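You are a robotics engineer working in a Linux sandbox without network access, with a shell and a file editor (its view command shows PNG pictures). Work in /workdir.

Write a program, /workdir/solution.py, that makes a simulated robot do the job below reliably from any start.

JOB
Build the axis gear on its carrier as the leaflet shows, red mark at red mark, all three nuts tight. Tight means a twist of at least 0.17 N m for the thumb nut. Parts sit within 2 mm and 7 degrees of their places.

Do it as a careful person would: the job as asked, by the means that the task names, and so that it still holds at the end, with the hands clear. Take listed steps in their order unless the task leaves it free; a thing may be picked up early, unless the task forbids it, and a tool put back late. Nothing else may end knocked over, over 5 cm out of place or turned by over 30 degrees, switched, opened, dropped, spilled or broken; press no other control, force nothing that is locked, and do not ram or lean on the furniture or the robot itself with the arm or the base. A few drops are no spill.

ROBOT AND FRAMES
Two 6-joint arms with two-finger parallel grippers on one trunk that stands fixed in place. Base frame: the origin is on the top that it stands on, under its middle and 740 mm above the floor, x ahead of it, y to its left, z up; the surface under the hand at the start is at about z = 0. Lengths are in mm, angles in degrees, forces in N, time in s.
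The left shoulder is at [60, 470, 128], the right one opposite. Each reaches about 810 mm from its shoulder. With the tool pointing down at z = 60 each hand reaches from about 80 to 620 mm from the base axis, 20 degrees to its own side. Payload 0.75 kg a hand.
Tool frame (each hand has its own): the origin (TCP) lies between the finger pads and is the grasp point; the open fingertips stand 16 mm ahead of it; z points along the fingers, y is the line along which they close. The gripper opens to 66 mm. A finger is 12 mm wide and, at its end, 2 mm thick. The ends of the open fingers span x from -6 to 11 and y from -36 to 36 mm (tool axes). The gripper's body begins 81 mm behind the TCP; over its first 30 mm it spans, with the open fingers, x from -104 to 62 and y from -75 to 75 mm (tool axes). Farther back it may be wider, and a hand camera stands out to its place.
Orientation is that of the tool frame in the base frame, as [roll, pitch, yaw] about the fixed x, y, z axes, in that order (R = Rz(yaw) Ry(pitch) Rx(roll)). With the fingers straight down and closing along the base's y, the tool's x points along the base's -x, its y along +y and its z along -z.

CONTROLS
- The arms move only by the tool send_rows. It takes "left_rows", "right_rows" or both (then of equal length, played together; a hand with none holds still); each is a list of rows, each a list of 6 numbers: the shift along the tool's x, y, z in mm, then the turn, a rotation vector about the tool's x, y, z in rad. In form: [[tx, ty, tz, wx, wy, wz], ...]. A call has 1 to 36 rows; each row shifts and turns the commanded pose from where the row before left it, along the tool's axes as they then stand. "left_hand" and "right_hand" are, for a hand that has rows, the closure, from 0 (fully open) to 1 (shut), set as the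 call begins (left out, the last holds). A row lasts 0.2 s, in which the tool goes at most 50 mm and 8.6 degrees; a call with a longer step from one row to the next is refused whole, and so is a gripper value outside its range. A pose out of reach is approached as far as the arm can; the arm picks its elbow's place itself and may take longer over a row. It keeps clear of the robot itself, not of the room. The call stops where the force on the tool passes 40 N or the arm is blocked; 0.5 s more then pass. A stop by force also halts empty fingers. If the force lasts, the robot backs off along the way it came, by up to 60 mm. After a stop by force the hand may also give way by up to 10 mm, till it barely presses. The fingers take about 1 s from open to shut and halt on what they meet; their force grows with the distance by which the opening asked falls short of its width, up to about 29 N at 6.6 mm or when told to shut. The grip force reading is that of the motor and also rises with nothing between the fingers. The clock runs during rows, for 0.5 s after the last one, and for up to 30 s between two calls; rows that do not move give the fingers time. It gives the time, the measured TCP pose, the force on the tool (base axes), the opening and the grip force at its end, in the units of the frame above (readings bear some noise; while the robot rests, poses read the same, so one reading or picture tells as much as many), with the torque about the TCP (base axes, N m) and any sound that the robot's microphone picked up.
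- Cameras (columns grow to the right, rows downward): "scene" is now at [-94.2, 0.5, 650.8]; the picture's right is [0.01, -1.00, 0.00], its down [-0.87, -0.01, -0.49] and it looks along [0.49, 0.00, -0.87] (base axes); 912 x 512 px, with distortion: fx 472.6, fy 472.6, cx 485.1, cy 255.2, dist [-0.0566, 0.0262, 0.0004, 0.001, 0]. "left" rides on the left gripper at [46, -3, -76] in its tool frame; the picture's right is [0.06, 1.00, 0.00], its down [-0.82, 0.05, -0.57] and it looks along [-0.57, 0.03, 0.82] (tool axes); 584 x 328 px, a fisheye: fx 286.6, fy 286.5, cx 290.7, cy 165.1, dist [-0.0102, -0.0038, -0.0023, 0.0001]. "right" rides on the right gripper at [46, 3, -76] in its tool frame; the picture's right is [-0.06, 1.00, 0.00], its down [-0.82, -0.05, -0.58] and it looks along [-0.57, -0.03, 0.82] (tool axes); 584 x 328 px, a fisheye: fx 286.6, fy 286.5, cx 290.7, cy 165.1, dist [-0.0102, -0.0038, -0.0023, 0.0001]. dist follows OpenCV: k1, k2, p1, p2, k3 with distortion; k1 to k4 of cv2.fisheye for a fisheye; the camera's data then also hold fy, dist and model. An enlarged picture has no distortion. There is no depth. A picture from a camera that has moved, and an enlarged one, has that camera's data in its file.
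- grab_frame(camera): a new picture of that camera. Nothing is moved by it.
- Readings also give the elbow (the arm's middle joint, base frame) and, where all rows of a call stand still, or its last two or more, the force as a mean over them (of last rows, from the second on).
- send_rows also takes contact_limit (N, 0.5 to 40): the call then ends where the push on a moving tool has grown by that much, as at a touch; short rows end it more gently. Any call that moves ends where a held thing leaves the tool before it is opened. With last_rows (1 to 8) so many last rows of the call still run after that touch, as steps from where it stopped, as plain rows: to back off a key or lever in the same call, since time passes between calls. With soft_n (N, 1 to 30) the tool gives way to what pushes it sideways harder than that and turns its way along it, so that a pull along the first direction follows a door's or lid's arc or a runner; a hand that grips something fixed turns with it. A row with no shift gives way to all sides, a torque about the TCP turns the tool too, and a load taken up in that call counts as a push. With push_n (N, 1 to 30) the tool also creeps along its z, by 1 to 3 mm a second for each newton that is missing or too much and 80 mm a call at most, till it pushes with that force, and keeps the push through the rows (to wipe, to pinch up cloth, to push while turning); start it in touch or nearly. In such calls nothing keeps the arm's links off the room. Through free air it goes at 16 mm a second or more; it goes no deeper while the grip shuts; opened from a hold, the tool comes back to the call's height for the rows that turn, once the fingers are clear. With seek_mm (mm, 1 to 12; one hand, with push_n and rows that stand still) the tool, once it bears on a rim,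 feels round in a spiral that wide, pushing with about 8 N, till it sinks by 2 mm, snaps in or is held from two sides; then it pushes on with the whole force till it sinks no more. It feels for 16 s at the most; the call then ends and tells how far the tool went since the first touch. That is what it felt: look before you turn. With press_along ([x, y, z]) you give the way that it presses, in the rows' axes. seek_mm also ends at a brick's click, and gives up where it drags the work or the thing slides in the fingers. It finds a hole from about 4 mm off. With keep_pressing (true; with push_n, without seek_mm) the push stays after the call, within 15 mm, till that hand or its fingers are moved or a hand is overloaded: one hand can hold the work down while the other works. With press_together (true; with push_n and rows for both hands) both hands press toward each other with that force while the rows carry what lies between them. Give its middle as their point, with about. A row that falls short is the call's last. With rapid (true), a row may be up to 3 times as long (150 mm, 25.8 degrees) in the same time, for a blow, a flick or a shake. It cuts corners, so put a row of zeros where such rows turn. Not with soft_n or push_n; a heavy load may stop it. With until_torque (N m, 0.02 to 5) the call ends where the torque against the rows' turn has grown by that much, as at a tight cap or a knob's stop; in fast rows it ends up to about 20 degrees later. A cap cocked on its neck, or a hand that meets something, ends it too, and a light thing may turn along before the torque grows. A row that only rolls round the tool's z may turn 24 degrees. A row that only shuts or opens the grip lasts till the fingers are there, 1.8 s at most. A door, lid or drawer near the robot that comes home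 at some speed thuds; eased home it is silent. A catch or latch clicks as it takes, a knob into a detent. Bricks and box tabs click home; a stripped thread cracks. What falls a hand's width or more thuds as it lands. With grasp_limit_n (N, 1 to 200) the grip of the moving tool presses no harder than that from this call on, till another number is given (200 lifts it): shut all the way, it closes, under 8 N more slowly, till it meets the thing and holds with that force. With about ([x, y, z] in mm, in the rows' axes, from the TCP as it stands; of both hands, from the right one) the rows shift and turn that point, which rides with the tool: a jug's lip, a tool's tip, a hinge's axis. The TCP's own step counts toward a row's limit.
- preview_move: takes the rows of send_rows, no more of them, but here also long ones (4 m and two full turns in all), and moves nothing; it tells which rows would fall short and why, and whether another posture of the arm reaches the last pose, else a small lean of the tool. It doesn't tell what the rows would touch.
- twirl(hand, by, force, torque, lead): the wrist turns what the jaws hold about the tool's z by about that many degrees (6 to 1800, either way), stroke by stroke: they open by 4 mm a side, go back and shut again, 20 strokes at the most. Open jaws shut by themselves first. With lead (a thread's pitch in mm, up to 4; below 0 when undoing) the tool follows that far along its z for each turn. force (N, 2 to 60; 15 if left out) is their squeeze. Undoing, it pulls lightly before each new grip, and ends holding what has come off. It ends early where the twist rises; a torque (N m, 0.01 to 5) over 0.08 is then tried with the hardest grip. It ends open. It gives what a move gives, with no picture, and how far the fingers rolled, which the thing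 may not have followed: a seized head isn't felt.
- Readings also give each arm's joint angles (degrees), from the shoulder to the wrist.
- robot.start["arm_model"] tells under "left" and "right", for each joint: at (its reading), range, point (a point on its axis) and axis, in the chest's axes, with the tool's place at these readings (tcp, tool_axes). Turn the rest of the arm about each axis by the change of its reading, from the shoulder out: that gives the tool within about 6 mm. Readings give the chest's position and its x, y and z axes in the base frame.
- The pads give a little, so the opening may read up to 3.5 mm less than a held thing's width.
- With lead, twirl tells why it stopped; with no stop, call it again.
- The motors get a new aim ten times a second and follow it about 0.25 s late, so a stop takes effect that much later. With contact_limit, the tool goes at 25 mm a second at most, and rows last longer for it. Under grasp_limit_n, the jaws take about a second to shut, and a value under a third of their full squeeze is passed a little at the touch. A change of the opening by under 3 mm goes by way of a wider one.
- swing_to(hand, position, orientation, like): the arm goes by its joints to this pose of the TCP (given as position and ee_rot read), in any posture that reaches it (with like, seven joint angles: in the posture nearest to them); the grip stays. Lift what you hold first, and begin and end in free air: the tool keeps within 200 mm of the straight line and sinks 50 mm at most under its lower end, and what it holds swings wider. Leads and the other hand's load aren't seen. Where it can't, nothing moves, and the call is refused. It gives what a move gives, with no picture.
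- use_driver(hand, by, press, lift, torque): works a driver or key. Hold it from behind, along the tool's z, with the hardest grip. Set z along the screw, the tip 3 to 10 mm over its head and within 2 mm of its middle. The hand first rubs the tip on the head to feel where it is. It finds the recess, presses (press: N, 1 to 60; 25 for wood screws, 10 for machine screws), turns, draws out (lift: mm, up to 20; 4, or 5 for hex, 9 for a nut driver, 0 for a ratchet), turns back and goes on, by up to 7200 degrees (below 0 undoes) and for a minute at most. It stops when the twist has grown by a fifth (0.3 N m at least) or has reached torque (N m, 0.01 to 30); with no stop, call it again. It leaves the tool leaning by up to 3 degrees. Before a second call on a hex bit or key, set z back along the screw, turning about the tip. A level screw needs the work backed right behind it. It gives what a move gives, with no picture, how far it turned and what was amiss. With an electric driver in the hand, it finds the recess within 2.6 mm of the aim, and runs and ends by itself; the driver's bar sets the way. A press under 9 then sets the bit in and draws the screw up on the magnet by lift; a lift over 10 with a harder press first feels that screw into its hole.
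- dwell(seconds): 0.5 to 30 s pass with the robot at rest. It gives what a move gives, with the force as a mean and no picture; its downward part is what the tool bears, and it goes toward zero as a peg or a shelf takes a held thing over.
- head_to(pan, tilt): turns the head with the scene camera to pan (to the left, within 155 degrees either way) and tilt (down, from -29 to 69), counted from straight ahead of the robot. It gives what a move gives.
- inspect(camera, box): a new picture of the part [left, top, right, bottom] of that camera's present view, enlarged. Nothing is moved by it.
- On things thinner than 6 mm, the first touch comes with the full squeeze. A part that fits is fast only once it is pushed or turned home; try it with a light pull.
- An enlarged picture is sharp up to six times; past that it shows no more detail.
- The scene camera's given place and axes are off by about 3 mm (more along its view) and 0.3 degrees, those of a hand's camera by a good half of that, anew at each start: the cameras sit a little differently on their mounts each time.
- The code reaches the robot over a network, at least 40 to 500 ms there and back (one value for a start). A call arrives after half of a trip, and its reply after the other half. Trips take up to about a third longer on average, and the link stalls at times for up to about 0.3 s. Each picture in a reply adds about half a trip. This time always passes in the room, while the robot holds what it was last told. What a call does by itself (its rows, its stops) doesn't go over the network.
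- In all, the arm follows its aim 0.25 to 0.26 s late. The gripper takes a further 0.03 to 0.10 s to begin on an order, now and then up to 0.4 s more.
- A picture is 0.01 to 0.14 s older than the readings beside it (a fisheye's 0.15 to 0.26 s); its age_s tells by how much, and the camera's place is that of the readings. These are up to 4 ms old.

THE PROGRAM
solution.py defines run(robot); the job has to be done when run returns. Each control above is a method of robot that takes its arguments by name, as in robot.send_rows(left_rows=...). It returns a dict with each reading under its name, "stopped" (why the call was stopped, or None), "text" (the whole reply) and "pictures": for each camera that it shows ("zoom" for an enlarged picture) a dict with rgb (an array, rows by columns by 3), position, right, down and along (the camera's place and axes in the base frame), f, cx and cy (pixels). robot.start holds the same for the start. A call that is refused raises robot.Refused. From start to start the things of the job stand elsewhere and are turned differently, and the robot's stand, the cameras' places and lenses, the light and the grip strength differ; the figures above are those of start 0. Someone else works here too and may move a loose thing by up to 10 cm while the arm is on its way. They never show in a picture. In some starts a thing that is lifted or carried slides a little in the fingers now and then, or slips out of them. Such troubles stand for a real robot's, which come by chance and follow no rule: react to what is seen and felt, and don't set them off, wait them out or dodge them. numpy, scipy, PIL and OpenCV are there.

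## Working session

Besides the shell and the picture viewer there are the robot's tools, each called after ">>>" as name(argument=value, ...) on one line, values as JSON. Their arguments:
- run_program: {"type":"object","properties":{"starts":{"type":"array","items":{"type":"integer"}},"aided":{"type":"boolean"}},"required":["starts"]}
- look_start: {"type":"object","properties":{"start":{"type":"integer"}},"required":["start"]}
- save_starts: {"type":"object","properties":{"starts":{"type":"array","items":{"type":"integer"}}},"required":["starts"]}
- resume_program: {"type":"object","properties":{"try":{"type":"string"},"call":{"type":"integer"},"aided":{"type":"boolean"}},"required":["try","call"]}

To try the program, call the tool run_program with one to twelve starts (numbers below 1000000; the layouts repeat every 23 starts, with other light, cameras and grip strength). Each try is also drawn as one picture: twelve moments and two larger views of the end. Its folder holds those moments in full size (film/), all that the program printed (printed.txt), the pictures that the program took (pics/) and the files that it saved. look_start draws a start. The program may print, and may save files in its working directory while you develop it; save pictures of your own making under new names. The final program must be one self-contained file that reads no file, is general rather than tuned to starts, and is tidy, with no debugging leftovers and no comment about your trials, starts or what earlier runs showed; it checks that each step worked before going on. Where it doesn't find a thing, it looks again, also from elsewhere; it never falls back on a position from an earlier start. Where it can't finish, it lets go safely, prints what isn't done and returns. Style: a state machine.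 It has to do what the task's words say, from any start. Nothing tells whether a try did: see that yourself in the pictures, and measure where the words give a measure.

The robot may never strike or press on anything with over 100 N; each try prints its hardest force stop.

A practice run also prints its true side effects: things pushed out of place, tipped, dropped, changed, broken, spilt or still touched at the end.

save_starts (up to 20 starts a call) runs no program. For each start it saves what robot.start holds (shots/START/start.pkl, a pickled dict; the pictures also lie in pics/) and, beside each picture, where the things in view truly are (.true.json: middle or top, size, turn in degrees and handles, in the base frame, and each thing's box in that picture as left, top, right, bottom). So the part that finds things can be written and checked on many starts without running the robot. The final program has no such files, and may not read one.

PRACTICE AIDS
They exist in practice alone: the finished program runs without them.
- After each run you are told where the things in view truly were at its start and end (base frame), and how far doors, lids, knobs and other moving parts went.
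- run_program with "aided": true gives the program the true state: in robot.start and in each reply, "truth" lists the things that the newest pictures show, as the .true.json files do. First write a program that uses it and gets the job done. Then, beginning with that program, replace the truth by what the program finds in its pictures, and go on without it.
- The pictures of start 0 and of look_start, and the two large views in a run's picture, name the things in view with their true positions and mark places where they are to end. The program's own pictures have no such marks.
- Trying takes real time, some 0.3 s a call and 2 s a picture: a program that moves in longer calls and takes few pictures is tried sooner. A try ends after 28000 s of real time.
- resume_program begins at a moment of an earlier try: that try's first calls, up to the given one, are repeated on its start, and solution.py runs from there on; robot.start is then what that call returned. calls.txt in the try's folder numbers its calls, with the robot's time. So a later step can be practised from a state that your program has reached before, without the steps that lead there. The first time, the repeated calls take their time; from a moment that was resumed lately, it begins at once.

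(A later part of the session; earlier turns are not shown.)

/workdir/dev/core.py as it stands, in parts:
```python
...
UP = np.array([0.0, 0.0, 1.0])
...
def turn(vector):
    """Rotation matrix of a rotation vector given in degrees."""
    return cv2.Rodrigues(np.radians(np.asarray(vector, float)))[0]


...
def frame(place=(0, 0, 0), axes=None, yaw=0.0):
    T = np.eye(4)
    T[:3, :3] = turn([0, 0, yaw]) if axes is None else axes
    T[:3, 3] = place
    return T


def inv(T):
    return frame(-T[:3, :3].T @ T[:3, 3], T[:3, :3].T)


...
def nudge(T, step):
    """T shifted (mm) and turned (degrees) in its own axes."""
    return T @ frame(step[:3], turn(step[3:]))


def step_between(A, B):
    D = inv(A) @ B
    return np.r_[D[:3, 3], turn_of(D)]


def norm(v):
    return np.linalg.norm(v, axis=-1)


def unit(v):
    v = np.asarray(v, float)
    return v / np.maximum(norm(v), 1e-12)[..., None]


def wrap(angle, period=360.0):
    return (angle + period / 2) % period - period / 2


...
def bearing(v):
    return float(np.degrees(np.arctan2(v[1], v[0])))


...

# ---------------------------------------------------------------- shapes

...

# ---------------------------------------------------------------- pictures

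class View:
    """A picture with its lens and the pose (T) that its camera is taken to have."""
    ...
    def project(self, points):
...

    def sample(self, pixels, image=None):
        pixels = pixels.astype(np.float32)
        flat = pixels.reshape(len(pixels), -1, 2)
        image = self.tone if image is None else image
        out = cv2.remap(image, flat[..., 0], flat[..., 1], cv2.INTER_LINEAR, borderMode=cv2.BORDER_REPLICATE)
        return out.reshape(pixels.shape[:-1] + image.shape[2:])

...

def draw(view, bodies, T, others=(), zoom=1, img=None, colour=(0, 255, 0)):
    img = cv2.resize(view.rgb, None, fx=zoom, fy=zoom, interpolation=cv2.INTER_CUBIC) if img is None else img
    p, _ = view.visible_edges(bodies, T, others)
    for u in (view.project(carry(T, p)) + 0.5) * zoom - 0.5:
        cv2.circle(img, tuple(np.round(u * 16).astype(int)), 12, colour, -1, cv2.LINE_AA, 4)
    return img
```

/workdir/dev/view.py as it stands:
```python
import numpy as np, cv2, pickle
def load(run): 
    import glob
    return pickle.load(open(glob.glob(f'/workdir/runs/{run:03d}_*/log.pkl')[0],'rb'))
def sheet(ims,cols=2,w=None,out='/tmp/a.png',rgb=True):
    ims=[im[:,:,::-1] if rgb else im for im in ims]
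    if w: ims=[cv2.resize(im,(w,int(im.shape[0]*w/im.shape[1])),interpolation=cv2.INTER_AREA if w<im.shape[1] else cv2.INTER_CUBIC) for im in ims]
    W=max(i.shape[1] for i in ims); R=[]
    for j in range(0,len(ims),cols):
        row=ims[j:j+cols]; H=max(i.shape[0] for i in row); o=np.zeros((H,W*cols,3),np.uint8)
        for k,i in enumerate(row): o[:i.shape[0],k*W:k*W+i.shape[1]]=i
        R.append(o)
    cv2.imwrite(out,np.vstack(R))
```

```bash
cd /workdir/src; python - <<'E'
s=open('../dev/core.py').read()
a=s.index('# ---------------------------------------------------------------- shapes'); b=s.index('# ---------------------------------------------------------------- pictures'); c=s.index('def draw(')
open('a_geometry.py','w').write(s[:a].rstrip()+'\n')
open('b_shapes.py','w').write(s[a:b].rstrip()+'\n')
open('d_pictures.py','w').write(s[b:c].rstrip()+'\n')
E
cat > f_arm.py <<'E'
# ---------------------------------------------------------------- arms

UPPER_ARM, FOREARM, HAND_LENGTH = float(np.hypot(300, 60)), 300.0, 200.0
KINK = bearing([300, 60])
JOINT_RANGE = np.array([[-170, -98, 24, -60, 15, -166], [170, 66, 170, 60, 120, 166]], float)
JAW = 66.0
DOWNWARD = np.diag([-1.0, 1.0, -1.0])


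def tool_pose(place, yaw=0.0, lean=0.0):
    """Fingers down, the camera looking along yaw; lean swings the fingertips that way."""
    return frame(place, turn([0, 0, yaw]) @ turn([0, -lean, 0]) @ DOWNWARD)


def raised(T, height):
    return frame(T[:3, 3] + UP * height, T[:3, :3])


class Friction:
    """Learns how far each joint comes to rest from its command, by posture and by way of arrival."""

    def __init__(self):
        band = np.array([0.3, 0.9, 0.75, 0.45, 0.5, 0.55])
        self.weights = np.c_[np.zeros(6), [0, -0.8, 0.35, 0, -0.3, 0], band]
        self.spread = np.tile(np.diag([0.3, 0.3, 0.2]) ** 2, (6, 1, 1))

    @staticmethod
    def terms(q, way):
        reach = UPPER_ARM * np.sin(np.radians(q[1] + KINK)) + FOREARM * np.sin(np.radians(q[1] + q[2]))
        return np.c_[np.ones(6), np.full(6, reach / 500), way]

    def lag(self, q, way):
        return (self.weights * self.terms(q, way)).sum(1)

    def learn(self, q, way, lag, joints):
        x, surprise = self.terms(q, way), lag - self.lag(q, way)
        for j in np.flatnonzero(joints & (np.abs(surprise) < 1.2)):
            gain = self.spread[j] @ x[j] / (x[j] @ self.spread[j] @ x[j] + 0.15 ** 2)
            self.weights[j] += gain * surprise[j]
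            self.spread[j] -= np.outer(gain, x[j] @ self.spread[j])


class Arm:
    """One arm. Joint vectors are in the motors' readings; poses are true ones unless called read."""
    ERROR_SPREAD = np.array([0.7, 0.7, 0.7, 3, 3, 3, 6, 6, 4, 2, 2, 2, 0.25, 0.25, 0.25])

    def __init__(self, robot, side):
        self.robot, self.side = robot, side
        self.sign = 1 if side == 'right' else -1
        self.shoulder = np.array([60.0, -470.0 * self.sign, 128.0])
        self.errors = np.zeros(15)
        self.sightings = []
        self.friction = Friction()
        self.take(robot.start)
        self.mount = inv(self.read) @ View(robot.start['pictures'][side]).T
        self.command, self.aim, self.way, self.trim = self.read, self.q, np.zeros(6), np.zeros(6)
        self.closure = 0.0

    # kinematics

    def forward(self, q):
        s = self.sign
        base = turn([0, 0, s * q[0]])
        fore = base @ turn([0, q[1] + q[2], 0])
        hand = fore @ turn([0, 0, s * q[3]]) @ turn([0, q[4], 0]) @ turn([0, 0, s * q[5]])
        elbow = self.shoulder + base @ turn([0, q[1] + KINK, 0])[:, 2] * UPPER_ARM
        return frame(elbow + fore[:, 2] * FOREARM + hand[:, 2] * HAND_LENGTH, hand)

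    def backward(self, T):
        """Joints of the elbow-up posture at T, or None."""
        wrist = T[:3, 3] - HAND_LENGTH * T[:3, 2] - self.shoulder
        cosine = (wrist @ wrist - UPPER_ARM ** 2 - FOREARM ** 2) / (2 * UPPER_ARM * FOREARM)
        if cosine > 1:
            return None
        bend = np.arccos(cosine)
        upper = bearing([wrist[2], norm(wrist[:2])]) - bearing([UPPER_ARM + FOREARM * cosine, FOREARM * np.sin(bend)])
        q = [bearing(wrist), upper - KINK, np.degrees(bend) + KINK]
        hand = (turn([0, 0, q[0]]) @ turn([0, q[1] + q[2], 0])).T @ T[:3, :3]
        q += [bearing(hand[:, 2]), np.degrees(np.arccos(hand[2, 2])), bearing([-hand[2, 0], hand[2, 1]])]
        return np.array(q) * [self.sign, 1, 1, self.sign, 1, self.sign]

    def pose_at(self, q, errors=None):
        errors = self.errors if errors is None else errors
        return frame(errors[6:9]) @ self.forward(q + errors[:6])

    def camera_at(self, q, errors=None):
        errors = self.errors if errors is None else errors
        return nudge(self.pose_at(q, errors) @ self.mount, errors[9:])

    def joints_for(self, T, roll=None):
        """Joints that bring the tool to T (or to its place and axis, with this roll); None if out of range."""
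        q = self.backward(frame(-self.errors[6:9]) @ T)
        if q is None:
            return None
        q -= self.errors[:6]
        q[5] = wrap(q[5]) if roll is None else roll
        return q if ((q >= JOINT_RANGE[0]) & (q <= JOINT_RANGE[1])).all() else None

    @property
    def pose(self):
        return self.pose_at(self.q)

    # readings

    def take(self, reply):
        side = self.side
        self.reply, self.width = reply, reply[side + '_grip_width']
        axes = Rotation.from_euler('xyz', reply[side + '_ee_rot'], degrees=True).as_matrix()
        self.read = frame(reply[side + '_position'], axes)
        q = np.delete(reply[side + '_joint angles'], 2)
        T = self.forward(q)
        J = np.stack([step_between(T, self.forward(q + d)) / 0.01 for d in np.eye(6) * 0.01], 1)
        self.q = q + np.linalg.solve(J.T @ J + np.eye(6), J.T @ step_between(T, self.read))

    def look(self, place=None, radius=None):
        """A picture of the hand camera, enlarged to a ball of that radius if a place is given."""
        if place is None:
            view = View(self.robot.grab_frame(camera=self.side)['pictures'][self.side])
        else:
            lens = View(self.robot.start['pictures'][self.side])
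            lens.T = self.camera_at(self.q)
            view = View(self.robot.inspect(camera=self.side, box=lens.box(place, radius))['pictures']['zoom'])
        view.q, view.offset = self.q, inv(self.forward(self.q) @ self.mount) @ view.T
        view.T = self.camera_at(view.q) @ view.offset
        return view

    # moves

    def line(self, start, goal, stride):
        """Joint vectors along the straight line from one to another, rolling within the wrist's range."""
        A, B = self.pose_at(start), self.pose_at(goal)
        swing = max(norm(step_between(A, B)[3:]), np.abs(goal - start)[[0, 5]].max())
        count = int(max(norm(B[:3, 3] - A[:3, 3]) / stride, swing / min(7.0, stride / 4))) + 1
        path = []
        for k in np.arange(1, count) / count:
            z = unit(A[:3, 2] * (1 - k) + B[:3, 2] * k)
            y = unit(np.cross(z, [1, 0, 0]))
            T = frame(A[:3, 3] * (1 - k) + B[:3, 3] * k, np.c_[np.cross(y, z), y, z])
            between = start * (1 - k) + goal * k
            q = self.joints_for(T, between[5])
            path.append(between if q is None else q)
        return path + [goal]

    def rows_for(self, path):
        """Rows that lead the joints along the path, each commanded ahead by its friction."""
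        rows = []
        for q in path:
            self.way = np.where(np.abs(q - self.aim) > 0.04, np.sign(q - self.aim), self.way)
            self.aim = q
            goal = self.forward(q + self.friction.lag(q, self.way) + self.trim)
            step = step_between(self.command, goal)
            for left in range(int(max(norm(step[:3]) / 49, norm(step[3:]) / 8.4)) + 1, 0, -1):
                step = step_between(self.command, goal) / left
                rows.append([*map(float, step[:3]), *map(float, np.radians(step[3:]))])
                self.command = nudge(self.command, step)
        return rows

    def send(self, rows, opening=None, **options):
        if opening is not None:
            self.closure = float(np.clip(1 - opening / JAW, 0, 1))
        for first in range(0, len(rows), 36):
            orders = {self.side + '_rows': rows[first:first + 36], self.side + '_hand': self.closure}
            self.take(self.robot.send_rows(**orders, **options))
            if self.reply['stopped'] or 'out of reach' in self.reply['text']:
                self.resume()
                return False
        return True

    def resume(self):
        """Takes up the command anew from where the arm stands, after a call that left it unknown."""
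        self.command = self.read
        self.aim, self.way = self.q, np.zeros(6)

    def follow(self, path, opening=None, **options):
        return self.send(self.rows_for(path) + [[0.0] * 6], opening, **options)

    def move(self, poses, stride=40.0, opening=None, **options):
        """Goes through the poses in straight lines. Tells whether nothing stopped it."""
        path = [self.aim]
        for T in poses:
            q = self.joints_for(T)
            if q is None:
                raise Trouble('a pose is out of reach')
            path += self.line(path[-1], q, stride)
        return self.follow(path[1:], opening, **options)
E
cat >> a_geometry.py <<'E'


class Trouble(Exception):
    """A step did not go as planned."""
E
python - <<'E'
s=open('/workdir/src/d_pictures.py').read()
s=s.replace('''    def sample(self''','''    def box(self, place, radius, aspect=1.0):
        """The box to enlarge so as to see a ball of that radius."""
        half = np.clip(radius * self.focal[0] / norm(place - self.T[:3, 3]), 24, self.size[1] / 2) * np.array([aspect, 1])
        middle = np.clip(self.project(np.asarray(place, float)), half, self.size - half)
        return [float(v) for v in np.r_[middle - half, middle + half]]

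    def sample(self''')
open('/workdir/src/d_pictures.py','w').write(s)
E
cat > /workdir/dev/build.py <<'E'
import glob,sys
def source(): return '\n\n'.join(open(f).read() for f in sorted(glob.glob('/workdir/src/*.py')))
if __name__=='__main__':
    s=source(); open('/workdir/dev/lib.py','w').write(s)
    for f in sys.argv[1:]: s+='\n\n'+open('/workdir/dev/'+f).read()
    open('/workdir/solution.py','w').write(s); compile(s,'s','exec'); print(len(s.splitlines()),'lines')
E
cat > /workdir/dev/x_survey.py <<'E'
import pickle,time
def run(robot):
    t0=time.time()
    arms=[Arm(robot,s) for s in ('left','right')]
    for a in arms:
        a.move([tool_pose([220,-470*a.sign,300])])
    robot.head_to(pan=0,tilt=62)
    full=robot.grab_frame(camera='scene')['pictures']['scene']; v=View(full); pics=[full]
    for x in (120,300,510):
        for y in (-400,-135,135,400):
            X=np.array([x,y,15.])
            pics.append(robot.inspect(camera='scene',box=v.box(X,0.17*norm(X-v.T[:3,3]),1.78))['pictures']['zoom'])
    pickle.dump(pics,open('pics.pkl','wb'))
    print(t0%10000,time.time()%10000)
E
cd /workdir/dev; python build.py x_survey.py
```

```text
493 lines
```

>>> run_program(starts=[0,1,2,3,4,5,6,7,8,9,10,11])

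```text
start 0: the program ran to its end; ended at 9 s after 16 calls; force stops 0; side effects: none; picture: runs/009_start0/film.png
truly, at the start (base frame, mm): pin ring middle [350.0, 157.0, 13.0], turned -92.0 degrees; gold cam middle [409.0, -5.0, 5.0], turned -87.0 degrees; blue disc middle [122.0, 256.0, 5.0], turned -166.0 degrees; black cam middle [471.0, 213.0, 5.0], turned 81.0 degrees; red disc middle [452.0, 343.0, 5.0], turned 131.0 degrees; ring pin middle [191.0, -48.0, 24.0], turned -143.0 degrees; ring pin middle [92.0, -285.0, 24.0], turned -79.0 degrees; ring pin middle [416.0, -45.0, 24.0], turned 2.0 degrees; ring pin middle [412.0, -426.0, 24.0], turned 140.0 degrees; ring pin middle [436.0, 48.0, 24.0], turned -29.0 degrees; ring pin middle [243.0, 87.0, 24.0], turned -102.0 degrees; ring pin middle [184.0, -89.0, 24.0], turned -43.0 degrees; roller sleeve middle [378.0, -181.0, 17.0], turned -111.0 degrees; roller sleeve middle [114.0, 67.0, 17.0], turned -53.0 degrees; roller sleeve middle [159.0, -362.0, 17.0], turned 165.0 degrees; carrier cover middle [451.0, -180.0, 11.0], turned -66.0 degrees
truly, at the end (base frame, mm): pin ring middle [350.0, 157.0, 13.0], turned -92.0 degrees; gold cam middle [409.0, -5.0, 5.0], turned -87.0 degrees; blue disc middle [122.0, 256.0, 5.0], turned -166.0 degrees; black cam middle [471.0, 213.0, 5.0], turned 81.0 degrees; red disc middle [452.0, 343.0, 5.0], turned 131.0 degrees; ring pin middle [191.0, -48.0, 24.0], turned -143.0 degrees; ring pin middle [92.0, -285.0, 24.0], turned -79.0 degrees; ring pin middle [416.0, -45.0, 24.0], turned 2.0 degrees; ring pin middle [412.0, -426.0, 24.0], turned 140.0 degrees; ring pin middle [436.0, 48.0, 24.0], turned -29.0 degrees; ring pin middle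 [243.0, 87.0, 24.0], turned -102.0 degrees; ring pin middle [184.0, -89.0, 24.0], turned -43.0 degrees; roller sleeve middle [378.0, -181.0, 17.0], turned -111.0 degrees; roller sleeve middle [114.0, 67.0, 17.0], turned -53.0 degrees; roller sleeve middle [159.0, -362.0, 17.0], turned 165.0 degrees; carrier cover middle [451.0, -180.0, 11.0], turned -66.0 degrees
7937.2909569740295 7970.1088836193085

start 1: the program ran to its end; ended at 8 s after 16 calls; force stops 0; side effects: none; picture: runs/009_start1/film.png
truly, at the start (base frame, mm): pin ring middle [193.0, 273.0, 13.0], turned 95.0 degrees; gold cam middle [140.0, 120.0, 5.0], turned 96.0 degrees; blue disc middle [282.0, 463.0, 5.0], turned 27.0 degrees; black cam middle [464.0, 166.0, 5.0], turned 16.0 degrees; red disc middle [474.0, 395.0, 5.0], turned 81.0 degrees; ring pin middle [204.0, 17.0, 24.0], turned 24.0 degrees; ring pin middle [415.0, -257.0, 24.0], turned -58.0 degrees; ring pin middle [181.0, 73.0, 24.0], turned 60.0 degrees; ring pin middle [196.0, -337.0, 24.0], turned -132.0 degrees; ring pin middle [456.0, -202.0, 24.0], turned -95.0 degrees; ring pin middle [427.0, 70.0, 24.0], turned 114.0 degrees; ring pin middle [172.0, -262.0, 24.0], turned -95.0 degrees; roller sleeve middle [352.0, -300.0, 17.0], turned -7.0 degrees; roller sleeve middle [104.0, -153.0, 17.0], turned 44.0 degrees; roller sleeve middle [123.0, 35.0, 17.0], turned 97.0 degrees; carrier cover middle [284.0, -385.0, 11.0], turned -161.0 degrees
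truly, at the end (base frame, mm): pin ring middle [193.0, 273.0, 13.0], turned 95.0 degrees; gold cam middle [140.0, 120.0, 5.0], turned 96.0 degrees; blue disc middle [282.0, 463.0, 5.0], turned 27.0 degrees; black cam middle [464.0, 166.0, 5.0], turned 16.0 degrees; red disc middle [474.0, 395.0, 5.0], turned 81.0 degrees; ring pin middle [204.0, 17.0, 24.0], turned 24.0 degrees; ring pin middle [415.0, -257.0, 24.0], turned -58.0 degrees; ring pin middle [181.0, 73.0, 24.0], turned 60.0 degrees; ring pin middle [196.0, -337.0, 24.0], turned -132.0 degrees; ring pin middle [456.0, -202.0, 24.0], turned -95.0 degrees; ring pin middle [427.0, 70.0, 24.0], turned 114.0 degrees; ring pin middle [172.0, -262.0, 24.0], turned -95.0 degrees; roller sleeve middle [352.0, -300.0, 17.0], turned -7.0 degrees; roller sleeve middle [104.0, -153.0, 17.0], turned 44.0 degrees; roller sleeve middle [123.0, 35.0, 17.0], turned 97.0 degrees; carrier cover middle [284.0, -385.0, 11.0], turned -161.0 degrees
7907.059496879578 7946.274904489517

start 2: the program ran to its end; ended at 11 s after 16 calls; force stops 0; side effects: none; picture: runs/009_start2/film.png
truly, at the start (base frame, mm): pin ring middle [87.0, 228.0, 13.0], turned 170.0 degrees; gold cam middle [110.0, 51.0, 5.0], turned 14.0 degrees; blue disc middle [305.0, 315.0, 5.0], turned -2.0 degrees; black cam middle [433.0, 73.0, 5.0], turned 160.0 degrees; red disc middle [493.0, 378.0, 5.0], turned 168.0 degrees; ring pin middle [375.0, 154.0, 24.0], turned 82.0 degrees; ring pin middle [100.0, -166.0, 24.0], turned 174.0 degrees; ring pin middle [192.0, -314.0, 24.0], turned -56.0 degrees; ring pin middle [343.0, 165.0, 24.0], turned -100.0 degrees; ring pin middle [327.0, -178.0, 24.0], turned -2.0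 degrees; ring pin middle [329.0, -230.0, 24.0], turned 108.0 degrees; ring pin middle [70.0, 3.0, 24.0], turned -176.0 degrees; roller sleeve middle [397.0, -3.0, 17.0], turned 141.0 degrees; roller sleeve middle [339.0, -64.0, 17.0], turned 71.0 degrees; roller sleeve middle [365.0, -256.0, 17.0], turned 157.0 degrees; carrier cover middle [409.0, -103.0, 11.0], turned 12.0 degrees
truly, at the end (base frame, mm): pin ring middle [87.0, 228.0, 13.0], turned 170.0 degrees; gold cam middle [110.0, 51.0, 5.0], turned 14.0 degrees; blue disc middle [305.0, 315.0, 5.0], turned -2.0 degrees; black cam middle [433.0, 73.0, 5.0], turned 160.0 degrees; red disc middle [493.0, 378.0, 5.0], turned 168.0 degrees; ring pin middle [375.0, 154.0, 24.0], turned 82.0 degrees; ring pin middle [100.0, -166.0, 24.0], turned 174.0 degrees; ring pin middle [192.0, -314.0, 24.0], turned -56.0 degrees; ring pin middle [343.0, 165.0, 24.0], turned -100.0 degrees; ring pin middle [327.0, -178.0, 24.0], turned -2.0 degrees; ring pin middle [329.0, -230.0, 24.0], turned 108.0 degrees; ring pin middle [70.0, 3.0, 24.0], turned -176.0 degrees; roller sleeve middle [397.0, -3.0, 17.0], turned 141.0 degrees; roller sleeve middle [339.0, -64.0, 17.0], turned 71.0 degrees; roller sleeve middle [365.0, -256.0, 17.0], turned 157.0 degrees; carrier cover middle [409.0, -103.0, 11.0], turned 12.0 degrees
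7906.789369106293 7950.809733867645

start 3: the program ran to its end; ended at 9 s after 16 calls; force stops 0; side effects: none; picture: runs/009_start3/film.png
truly, at the start (base frame, mm): pin ring middle [137.0, 146.0, 13.0], turned 69.0 degrees; gold cam middle [448.0, 239.0, 5.0], turned 162.0 degrees; blue disc middle [283.0, 388.0, 5.0], turned -77.0 degrees; black cam middle [598.0, 228.0, 5.0], turned 78.0 degrees; red disc middle [455.0, 382.0, 5.0], turned 150.0 degrees; ring pin middle [461.0, 176.0, 24.0], turned 20.0 degrees; ring pin middle [442.0, -235.0, 24.0], turned 46.0 degrees; ring pin middle [469.0, -105.0, 24.0], turned 55.0 degrees; ring pin middle [76.0, -96.0, 24.0], turned -36.0 degrees; ring pin middle [383.0, -204.0, 24.0], turned -46.0 degrees; ring pin middle [395.0, -108.0, 24.0], turned 159.0 degrees; ring pin middle [166.0, -68.0, 24.0], turned -72.0 degrees; roller sleeve middle [434.0, 28.0, 17.0], turned -9.0 degrees; roller sleeve middle [496.0, -303.0, 17.0], turned -47.0 degrees; roller sleeve middle [392.0, -263.0, 17.0], turned 128.0 degrees; carrier cover middle [180.0, -5.0, 11.0], turned 96.0 degrees
truly, at the end (base frame, mm): pin ring middle [137.0, 146.0, 13.0], turned 69.0 degrees; gold cam middle [448.0, 239.0, 5.0], turned 162.0 degrees; blue disc middle [283.0, 388.0, 5.0], turned -77.0 degrees; black cam middle [598.0, 228.0, 5.0], turned 78.0 degrees; red disc middle [455.0, 382.0, 5.0], turned 150.0 degrees; ring pin middle [461.0, 176.0, 24.0], turned 20.0 degrees; ring pin middle [442.0, -235.0, 24.0], turned 46.0 degrees; ring pin middle [469.0, -105.0, 24.0], turned 55.0 degrees; ring pin middle [76.0, -96.0, 24.0], turned -36.0 degrees; ring pin middle [383.0, -204.0, 24.0], turned -46.0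 degrees; ring pin middle [395.0, -108.0, 24.0], turned 159.0 degrees; ring pin middle [166.0, -68.0, 24.0], turned -72.0 degrees; roller sleeve middle [434.0, 28.0, 17.0], turned -9.0 degrees; roller sleeve middle [496.0, -303.0, 17.0], turned -47.0 degrees; roller sleeve middle [392.0, -263.0, 17.0], turned 128.0 degrees; carrier cover middle [180.0, -5.0, 11.0], turned 96.0 degrees
7877.3246994018555 7917.7898716926575

start 4: the program ran to its end; ended at 8 s after 16 calls; force stops 0; side effects: none; picture: runs/009_start4/film.png
truly, at the start (base frame, mm): pin ring middle [89.0, 275.0, 13.0], turned 96.0 degrees; gold cam middle [97.0, -50.0, 5.0], turned 161.0 degrees; blue disc middle [229.0, 420.0, 5.0], turned -5.0 degrees; black cam middle [278.0, 212.0, 5.0], turned -122.0 degrees; red disc middle [377.0, 435.0, 5.0], turned 138.0 degrees; ring pin middle [214.0, 268.0, 24.0], turned -36.0 degrees; ring pin middle [376.0, -282.0, 24.0], turned -123.0 degrees; ring pin middle [442.0, 25.0, 24.0], turned -90.0 degrees; ring pin middle [196.0, 191.0, 24.0], turned 145.0 degrees; ring pin middle [102.0, -206.0, 24.0], turned 118.0 degrees; ring pin middle [86.0, 67.0, 24.0], turned 42.0 degrees; ring pin middle [328.0, -91.0, 24.0], turned -28.0 degrees; roller sleeve middle [383.0, 133.0, 17.0], turned 78.0 degrees; roller sleeve middle [88.0, 130.0, 17.0], turned 125.0 degrees; roller sleeve middle [306.0, -323.0, 17.0], turned 116.0 degrees; carrier cover middle [411.0, -186.0, 11.0], turned -56.0 degrees
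truly, at the end (base frame, mm): pin ring middle [89.0, 275.0, 13.0], turned 96.0 degrees; gold cam middle [97.0, -50.0, 5.0], turned 161.0 degrees; blue disc middle [229.0, 420.0, 5.0], turned -5.0 degrees; black cam middle [278.0, 212.0, 5.0], turned -122.0 degrees; red disc middle [377.0, 435.0, 5.0], turned 138.0 degrees; ring pin middle [214.0, 268.0, 24.0], turned -36.0 degrees; ring pin middle [376.0, -282.0, 24.0], turned -123.0 degrees; ring pin middle [442.0, 25.0, 24.0], turned -90.0 degrees; ring pin middle [196.0, 191.0, 24.0], turned 145.0 degrees; ring pin middle [102.0, -206.0, 24.0], turned 118.0 degrees; ring pin middle [86.0, 67.0, 24.0], turned 42.0 degrees; ring pin middle [328.0, -91.0, 24.0], turned -28.0 degrees; roller sleeve middle [383.0, 133.0, 17.0], turned 78.0 degrees; roller sleeve middle [88.0, 130.0, 17.0], turned 125.0 degrees; roller sleeve middle [306.0, -323.0, 17.0], turned 116.0 degrees; carrier cover middle [411.0, -186.0, 11.0], turned -56.0 degrees
7877.187229394913 7911.399195432663

start 5: the program ran to its end; ended at 8 s after 16 calls; force stops 0; side effects: none; picture: runs/009_start5/film.png
truly, at the start (base frame, mm): pin ring middle [205.0, 231.0, 13.0], turned 103.0 degrees; gold cam middle [189.0, 102.0, 5.0], turned -79.0 degrees; blue disc middle [355.0, 193.0, 5.0], turned -86.0 degrees; black cam middle [103.0, 349.0, 5.0], turned -21.0 degrees; red disc middle [458.0, 350.0, 5.0], turned 10.0 degrees; ring pin middle [454.0, 44.0, 24.0], turned 148.0 degrees; ring pin middle [396.0, -214.0, 24.0], turned -36.0 degrees; ring pin middle [435.0, -73.0, 24.0], turned 147.0 degrees; ring pin middle [444.0, -354.0, 24.0], turned -37.0 degrees; ring pin middle [147.0, -148.0, 24.0], turned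 174.0 degrees; ring pin middle [122.0, 36.0, 24.0], turned 48.0 degrees; ring pin middle [144.0, -219.0, 24.0], turned -111.0 degrees; roller sleeve middle [399.0, -354.0, 17.0], turned 61.0 degrees; roller sleeve middle [441.0, -179.0, 17.0], turned -93.0 degrees; roller sleeve middle [153.0, -33.0, 17.0], turned 31.0 degrees; carrier cover middle [552.0, -285.0, 11.0], turned -97.0 degrees
truly, at the end (base frame, mm): pin ring middle [205.0, 231.0, 13.0], turned 103.0 degrees; gold cam middle [189.0, 102.0, 5.0], turned -79.0 degrees; blue disc middle [355.0, 193.0, 5.0], turned -86.0 degrees; black cam middle [103.0, 349.0, 5.0], turned -21.0 degrees; red disc middle [458.0, 350.0, 5.0], turned 10.0 degrees; ring pin middle [454.0, 44.0, 24.0], turned 148.0 degrees; ring pin middle [396.0, -214.0, 24.0], turned -36.0 degrees; ring pin middle [435.0, -73.0, 24.0], turned 147.0 degrees; ring pin middle [444.0, -354.0, 24.0], turned -37.0 degrees; ring pin middle [147.0, -148.0, 24.0], turned 174.0 degrees; ring pin middle [122.0, 36.0, 24.0], turned 48.0 degrees; ring pin middle [144.0, -219.0, 24.0], turned -111.0 degrees; roller sleeve middle [399.0, -354.0, 17.0], turned 61.0 degrees; roller sleeve middle [441.0, -179.0, 17.0], turned -93.0 degrees; roller sleeve middle [153.0, -33.0, 17.0], turned 31.0 degrees; carrier cover middle [552.0, -285.0, 11.0], turned -97.0 degrees
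7904.338854551315 7943.578944206238

start 6: the program ran to its end; ended at 6 s after 16 calls; force stops 0; side effects: none; picture: runs/009_start6/film.png
truly, at the start (base frame, mm): pin ring middle [163.0, 66.0, 13.0], turned 171.0 degrees; gold cam middle [391.0, 61.0, 5.0], turned 74.0 degrees; blue disc middle [163.0, 286.0, 5.0], turned 64.0 degrees; black cam middle [318.0, 53.0, 5.0], turned 164.0 degrees; red disc middle [386.0, 265.0, 5.0], turned -24.0 degrees; ring pin middle [550.0, -352.0, 24.0], turned 2.0 degrees; ring pin middle [375.0, -205.0, 24.0], turned 3.0 degrees; ring pin middle [136.0, -102.0, 24.0], turned -178.0 degrees; ring pin middle [426.0, -443.0, 24.0], turned -12.0 degrees; ring pin middle [177.0, -123.0, 24.0], turned -162.0 degrees; ring pin middle [447.0, -31.0, 24.0], turned -96.0 degrees; ring pin middle [446.0, -364.0, 24.0], turned 128.0 degrees; roller sleeve middle [384.0, -389.0, 17.0], turned -18.0 degrees; roller sleeve middle [373.0, -285.0, 17.0], turned -58.0 degrees; roller sleeve middle [132.0, -264.0, 17.0], turned -27.0 degrees; carrier cover middle [431.0, -282.0, 11.0], turned -92.0 degrees
truly, at the end (base frame, mm): pin ring middle [163.0, 66.0, 13.0], turned 171.0 degrees; gold cam middle [391.0, 61.0, 5.0], turned 74.0 degrees; blue disc middle [163.0, 286.0, 5.0], turned 64.0 degrees; black cam middle [318.0, 53.0, 5.0], turned 164.0 degrees; red disc middle [386.0, 265.0, 5.0], turned -24.0 degrees; ring pin middle [550.0, -352.0, 24.0], turned 2.0 degrees; ring pin middle [375.0, -205.0, 24.0], turned 3.0 degrees; ring pin middle [136.0, -102.0, 24.0], turned -178.0 degrees; ring pin middle [426.0, -443.0, 24.0], turned -12.0 degrees; ring pin middle [177.0, -123.0, 24.0], turned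 -162.0 degrees; ring pin middle [447.0, -31.0, 24.0], turned -96.0 degrees; ring pin middle [446.0, -364.0, 24.0], turned 128.0 degrees; roller sleeve middle [384.0, -389.0, 17.0], turned -18.0 degrees; roller sleeve middle [373.0, -285.0, 17.0], turned -58.0 degrees; roller sleeve middle [132.0, -264.0, 17.0], turned -27.0 degrees; carrier cover middle [431.0, -282.0, 11.0], turned -92.0 degrees
7932.552376270294 7964.9564089775085

start 7: the program ran to its end; ended at 15 s after 16 calls; force stops 0; side effects: none; picture: runs/009_start7/film.png
truly, at the start (base frame, mm): pin ring middle [156.0, 244.0, 13.0], turned 94.0 degrees; gold cam middle [418.0, 450.0, 5.0], turned -25.0 degrees; blue disc middle [213.0, 485.0, 5.0], turned 172.0 degrees; black cam middle [290.0, 240.0, 5.0], turned -22.0 degrees; red disc middle [376.0, 336.0, 5.0], turned -177.0 degrees; ring pin middle [376.0, -62.0, 24.0], turned 36.0 degrees; ring pin middle [80.0, 16.0, 24.0], turned -171.0 degrees; ring pin middle [133.0, -40.0, 24.0], turned -67.0 degrees; ring pin middle [91.0, -276.0, 24.0], turned 17.0 degrees; ring pin middle [363.0, 44.0, 24.0], turned 173.0 degrees; ring pin middle [375.0, -14.0, 24.0], turned 144.0 degrees; ring pin middle [82.0, -21.0, 24.0], turned 107.0 degrees; roller sleeve middle [143.0, -80.0, 17.0], turned -9.0 degrees; roller sleeve middle [464.0, -265.0, 17.0], turned -121.0 degrees; roller sleeve middle [136.0, 38.0, 17.0], turned -164.0 degrees; carrier cover middle [391.0, -144.0, 11.0], turned -100.0 degrees
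truly, at the end (base frame, mm): pin ring middle [156.0, 244.0, 13.0], turned 94.0 degrees; gold cam middle [418.0, 450.0, 5.0], turned -25.0 degrees; blue disc middle [213.0, 485.0, 5.0], turned 172.0 degrees; black cam middle [290.0, 240.0, 5.0], turned -22.0 degrees; red disc middle [376.0, 336.0, 5.0], turned -177.0 degrees; ring pin middle [376.0, -62.0, 24.0], turned 36.0 degrees; ring pin middle [80.0, 16.0, 24.0], turned -171.0 degrees; ring pin middle [133.0, -40.0, 24.0], turned -67.0 degrees; ring pin middle [91.0, -276.0, 24.0], turned 17.0 degrees; ring pin middle [363.0, 44.0, 24.0], turned 173.0 degrees; ring pin middle [375.0, -14.0, 24.0], turned 144.0 degrees; ring pin middle [82.0, -21.0, 24.0], turned 107.0 degrees; roller sleeve middle [143.0, -80.0, 17.0], turned -9.0 degrees; roller sleeve middle [464.0, -265.0, 17.0], turned -121.0 degrees; roller sleeve middle [136.0, 38.0, 17.0], turned -164.0 degrees; carrier cover middle [391.0, -144.0, 11.0], turned -100.0 degrees
7877.480570316315 7921.696467876434

start 8: the program ran to its end; ended at 11 s after 16 calls; force stops 0; side effects: none; picture: runs/009_start8/film.png
truly, at the start (base frame, mm): pin ring middle [204.0, 174.0, 13.0], turned 164.0 degrees; gold cam middle [399.0, -169.0, 5.0], turned 109.0 degrees; blue disc middle [227.0, 380.0, 5.0], turned 36.0 degrees; black cam middle [381.0, 244.0, 5.0], turned -156.0 degrees; red disc middle [506.0, 385.0, 5.0], turned 173.0 degrees; ring pin middle [340.0, 131.0, 24.0], turned 68.0 degrees; ring pin middle [179.0, 50.0, 24.0], turned 81.0 degrees; ring pin middle [302.0, -361.0, 24.0], turned 123.0 degrees; ring pin middle [144.0, -307.0, 24.0], turned 102.0 degrees; ring pin middle [446.0, 81.0, 24.0], turned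 -137.0 degrees; ring pin middle [423.0, -212.0, 24.0], turned -173.0 degrees; ring pin middle [187.0, -308.0, 24.0], turned -142.0 degrees; roller sleeve middle [432.0, -106.0, 17.0], turned 17.0 degrees; roller sleeve middle [436.0, -44.0, 17.0], turned 72.0 degrees; roller sleeve middle [212.0, -390.0, 17.0], turned -171.0 degrees; carrier cover middle [134.0, -75.0, 11.0], turned -48.0 degrees
truly, at the end (base frame, mm): pin ring middle [204.0, 174.0, 13.0], turned 164.0 degrees; gold cam middle [399.0, -169.0, 5.0], turned 109.0 degrees; blue disc middle [227.0, 380.0, 5.0], turned 36.0 degrees; black cam middle [381.0, 244.0, 5.0], turned -156.0 degrees; red disc middle [506.0, 385.0, 5.0], turned 173.0 degrees; ring pin middle [340.0, 131.0, 24.0], turned 68.0 degrees; ring pin middle [179.0, 50.0, 24.0], turned 81.0 degrees; ring pin middle [302.0, -361.0, 24.0], turned 123.0 degrees; ring pin middle [144.0, -307.0, 24.0], turned 102.0 degrees; ring pin middle [446.0, 81.0, 24.0], turned -137.0 degrees; ring pin middle [423.0, -212.0, 24.0], turned -173.0 degrees; ring pin middle [187.0, -308.0, 24.0], turned -142.0 degrees; roller sleeve middle [432.0, -106.0, 17.0], turned 17.0 degrees; roller sleeve middle [436.0, -44.0, 17.0], turned 72.0 degrees; roller sleeve middle [212.0, -390.0, 17.0], turned -171.0 degrees; carrier cover middle [134.0, -75.0, 11.0], turned -48.0 degrees
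7906.8816838264465 7951.174931764603

start 9: the program ran to its end; ended at 9 s after 16 calls; force stops 0; side effects: none; picture: runs/009_start9/film.png
truly, at the start (base frame, mm): pin ring middle [128.0, 159.0, 13.0], turned 93.0 degrees; gold cam middle [341.0, 150.0, 5.0], turned -77.0 degrees; blue disc middle [292.0, 310.0, 5.0], turned -110.0 degrees; black cam middle [441.0, 146.0, 5.0], turned -119.0 degrees; red disc middle [473.0, 387.0, 5.0], turned 35.0 degrees; ring pin middle [123.0, -26.0, 24.0], turned -156.0 degrees; ring pin middle [265.0, -363.0, 24.0], turned 5.0 degrees; ring pin middle [181.0, 10.0, 24.0], turned 106.0 degrees; ring pin middle [446.0, -270.0, 24.0], turned 169.0 degrees; ring pin middle [423.0, -202.0, 24.0], turned -164.0 degrees; ring pin middle [174.0, 48.0, 24.0], turned 176.0 degrees; ring pin middle [108.0, -72.0, 24.0], turned 175.0 degrees; roller sleeve middle [139.0, -83.0, 17.0], turned -11.0 degrees; roller sleeve middle [379.0, -225.0, 17.0], turned 178.0 degrees; roller sleeve middle [423.0, -36.0, 17.0], turned 59.0 degrees; carrier cover middle [450.0, -115.0, 11.0], turned -106.0 degrees
truly, at the end (base frame, mm): pin ring middle [128.0, 159.0, 13.0], turned 93.0 degrees; gold cam middle [341.0, 150.0, 5.0], turned -77.0 degrees; blue disc middle [292.0, 310.0, 5.0], turned -110.0 degrees; black cam middle [441.0, 146.0, 5.0], turned -119.0 degrees; red disc middle [473.0, 387.0, 5.0], turned 35.0 degrees; ring pin middle [123.0, -26.0, 24.0], turned -156.0 degrees; ring pin middle [265.0, -363.0, 24.0], turned 5.0 degrees; ring pin middle [181.0, 10.0, 24.0], turned 106.0 degrees; ring pin middle [446.0, -270.0, 24.0], turned 169.0 degrees; ring pin middle [423.0, -202.0, 24.0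], turned -164.0 degrees; ring pin middle [174.0, 48.0, 24.0], turned 176.0 degrees; ring pin middle [108.0, -72.0, 24.0], turned 175.0 degrees; roller sleeve middle [139.0, -83.0, 17.0], turned -11.0 degrees; roller sleeve middle [379.0, -225.0, 17.0], turned 178.0 degrees; roller sleeve middle [423.0, -36.0, 17.0], turned 59.0 degrees; carrier cover middle [450.0, -115.0, 11.0], turned -106.0 degrees
7935.813474655151 7968.810210227966

start 10: the program ran to its end; ended at 17 s after 16 calls; force stops 0; side effects: none; picture: runs/009_start10/film.png
truly, at the start (base frame, mm): pin ring middle [329.0, 184.0, 13.0], turned -81.0 degrees; gold cam middle [148.0, -74.0, 5.0], turned 3.0 degrees; blue disc middle [67.0, 148.0, 5.0], turned -174.0 degrees; black cam middle [170.0, 171.0, 5.0], turned 30.0 degrees; red disc middle [302.0, 378.0, 5.0], turned -2.0 degrees; ring pin middle [240.0, -120.0, 24.0], turned 147.0 degrees; ring pin middle [386.0, -353.0, 24.0], turned 63.0 degrees; ring pin middle [180.0, -317.0, 24.0], turned 151.0 degrees; ring pin middle [376.0, -153.0, 24.0], turned 32.0 degrees; ring pin middle [367.0, -201.0, 24.0], turned 20.0 degrees; ring pin middle [175.0, -126.0, 24.0], turned -119.0 degrees; ring pin middle [430.0, -412.0, 24.0], turned 11.0 degrees; roller sleeve middle [424.0, -167.0, 17.0], turned -123.0 degrees; roller sleeve middle [173.0, 37.0, 17.0], turned 149.0 degrees; roller sleeve middle [477.0, -40.0, 17.0], turned 26.0 degrees; carrier cover middle [469.0, -322.0, 11.0], turned 21.0 degrees
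truly, at the end (base frame, mm): pin ring middle [329.0, 184.0, 13.0], turned -81.0 degrees; gold cam middle [148.0, -74.0, 5.0], turned 3.0 degrees; blue disc middle [67.0, 148.0, 5.0], turned -174.0 degrees; black cam middle [170.0, 171.0, 5.0], turned 30.0 degrees; red disc middle [302.0, 378.0, 5.0], turned -2.0 degrees; ring pin middle [240.0, -120.0, 24.0], turned 147.0 degrees; ring pin middle [386.0, -353.0, 24.0], turned 63.0 degrees; ring pin middle [180.0, -317.0, 24.0], turned 151.0 degrees; ring pin middle [376.0, -153.0, 24.0], turned 32.0 degrees; ring pin middle [367.0, -201.0, 24.0], turned 20.0 degrees; ring pin middle [175.0, -126.0, 24.0], turned -119.0 degrees; ring pin middle [430.0, -412.0, 24.0], turned 11.0 degrees; roller sleeve middle [424.0, -167.0, 17.0], turned -123.0 degrees; roller sleeve middle [173.0, 37.0, 17.0], turned 149.0 degrees; roller sleeve middle [477.0, -40.0, 17.0], turned 26.0 degrees; carrier cover middle [469.0, -322.0, 11.0], turned 21.0 degrees
7936.323431253433 7970.861287117004

start 11: the program ran to its end; ended at 10 s after 16 calls; force stops 0; side effects: none; picture: runs/009_start11/film.png
truly, at the start (base frame, mm): pin ring middle [261.0, 171.0, 13.0], turned 171.0 degrees; gold cam middle [496.0, 96.0, 5.0], turned -76.0 degrees; blue disc middle [173.0, 331.0, 5.0], turned 68.0 degrees; black cam middle [413.0, 167.0, 5.0], turned 130.0 degrees; red disc middle [447.0, 345.0, 5.0], turned -102.0 degrees; ring pin middle [419.0, 80.0, 24.0], turned -16.0 degrees; ring pin middle [90.0, -21.0, 24.0], turned -115.0 degrees; ring pin middle [481.0, -99.0, 24.0], turned 61.0 degrees; ring pin middle [126.0, -261.0, 24.0], turned -156.0 degrees; ring pin middle [194.0, 40.0, 24.0], turned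 -140.0 degrees; ring pin middle [489.0, -363.0, 24.0], turned -167.0 degrees; ring pin middle [58.0, -298.0, 24.0], turned -4.0 degrees; roller sleeve middle [129.0, -131.0, 17.0], turned -147.0 degrees; roller sleeve middle [359.0, -191.0, 17.0], turned -126.0 degrees; roller sleeve middle [406.0, 26.0, 17.0], turned -94.0 degrees; carrier cover middle [420.0, -70.0, 11.0], turned 81.0 degrees
truly, at the end (base frame, mm): pin ring middle [261.0, 171.0, 13.0], turned 171.0 degrees; gold cam middle [496.0, 96.0, 5.0], turned -76.0 degrees; blue disc middle [173.0, 331.0, 5.0], turned 68.0 degrees; black cam middle [413.0, 167.0, 5.0], turned 130.0 degrees; red disc middle [447.0, 345.0, 5.0], turned -102.0 degrees; ring pin middle [419.0, 80.0, 24.0], turned -16.0 degrees; ring pin middle [90.0, -21.0, 24.0], turned -115.0 degrees; ring pin middle [481.0, -99.0, 24.0], turned 61.0 degrees; ring pin middle [126.0, -261.0, 24.0], turned -156.0 degrees; ring pin middle [194.0, 40.0, 24.0], turned -140.0 degrees; ring pin middle [489.0, -363.0, 24.0], turned -167.0 degrees; ring pin middle [58.0, -298.0, 24.0], turned -4.0 degrees; roller sleeve middle [129.0, -131.0, 17.0], turned -147.0 degrees; roller sleeve middle [359.0, -191.0, 17.0], turned -126.0 degrees; roller sleeve middle [406.0, 26.0, 17.0], turned -94.0 degrees; carrier cover middle [420.0, -70.0, 11.0], turned 81.0 degrees
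7877.415885210037 7914.189702033997
```

```bash
cd /workdir/dev
python -c "
from view import *
P=pickle.load(open('/workdir/runs/009_start7/pics.pkl','rb'))
print([round(p['f']) for p in P])
ims=[p['rgb'] for p in P[1:]]
sheet([ims[r*4+c] for r in (2,1,0) for c in (3,2,1,0)]+[pickle.load(open(f'/workdir/runs/009_start{k}/pics.pkl','rb'))[0]['rgb'] for k in (7,2,3,10)],4,w=500)
"
```

```text
[362, 1450, 1485, 1481, 1438, 1455, 1490, 1486, 1445, 1456, 1474, 1471, 1447]
```

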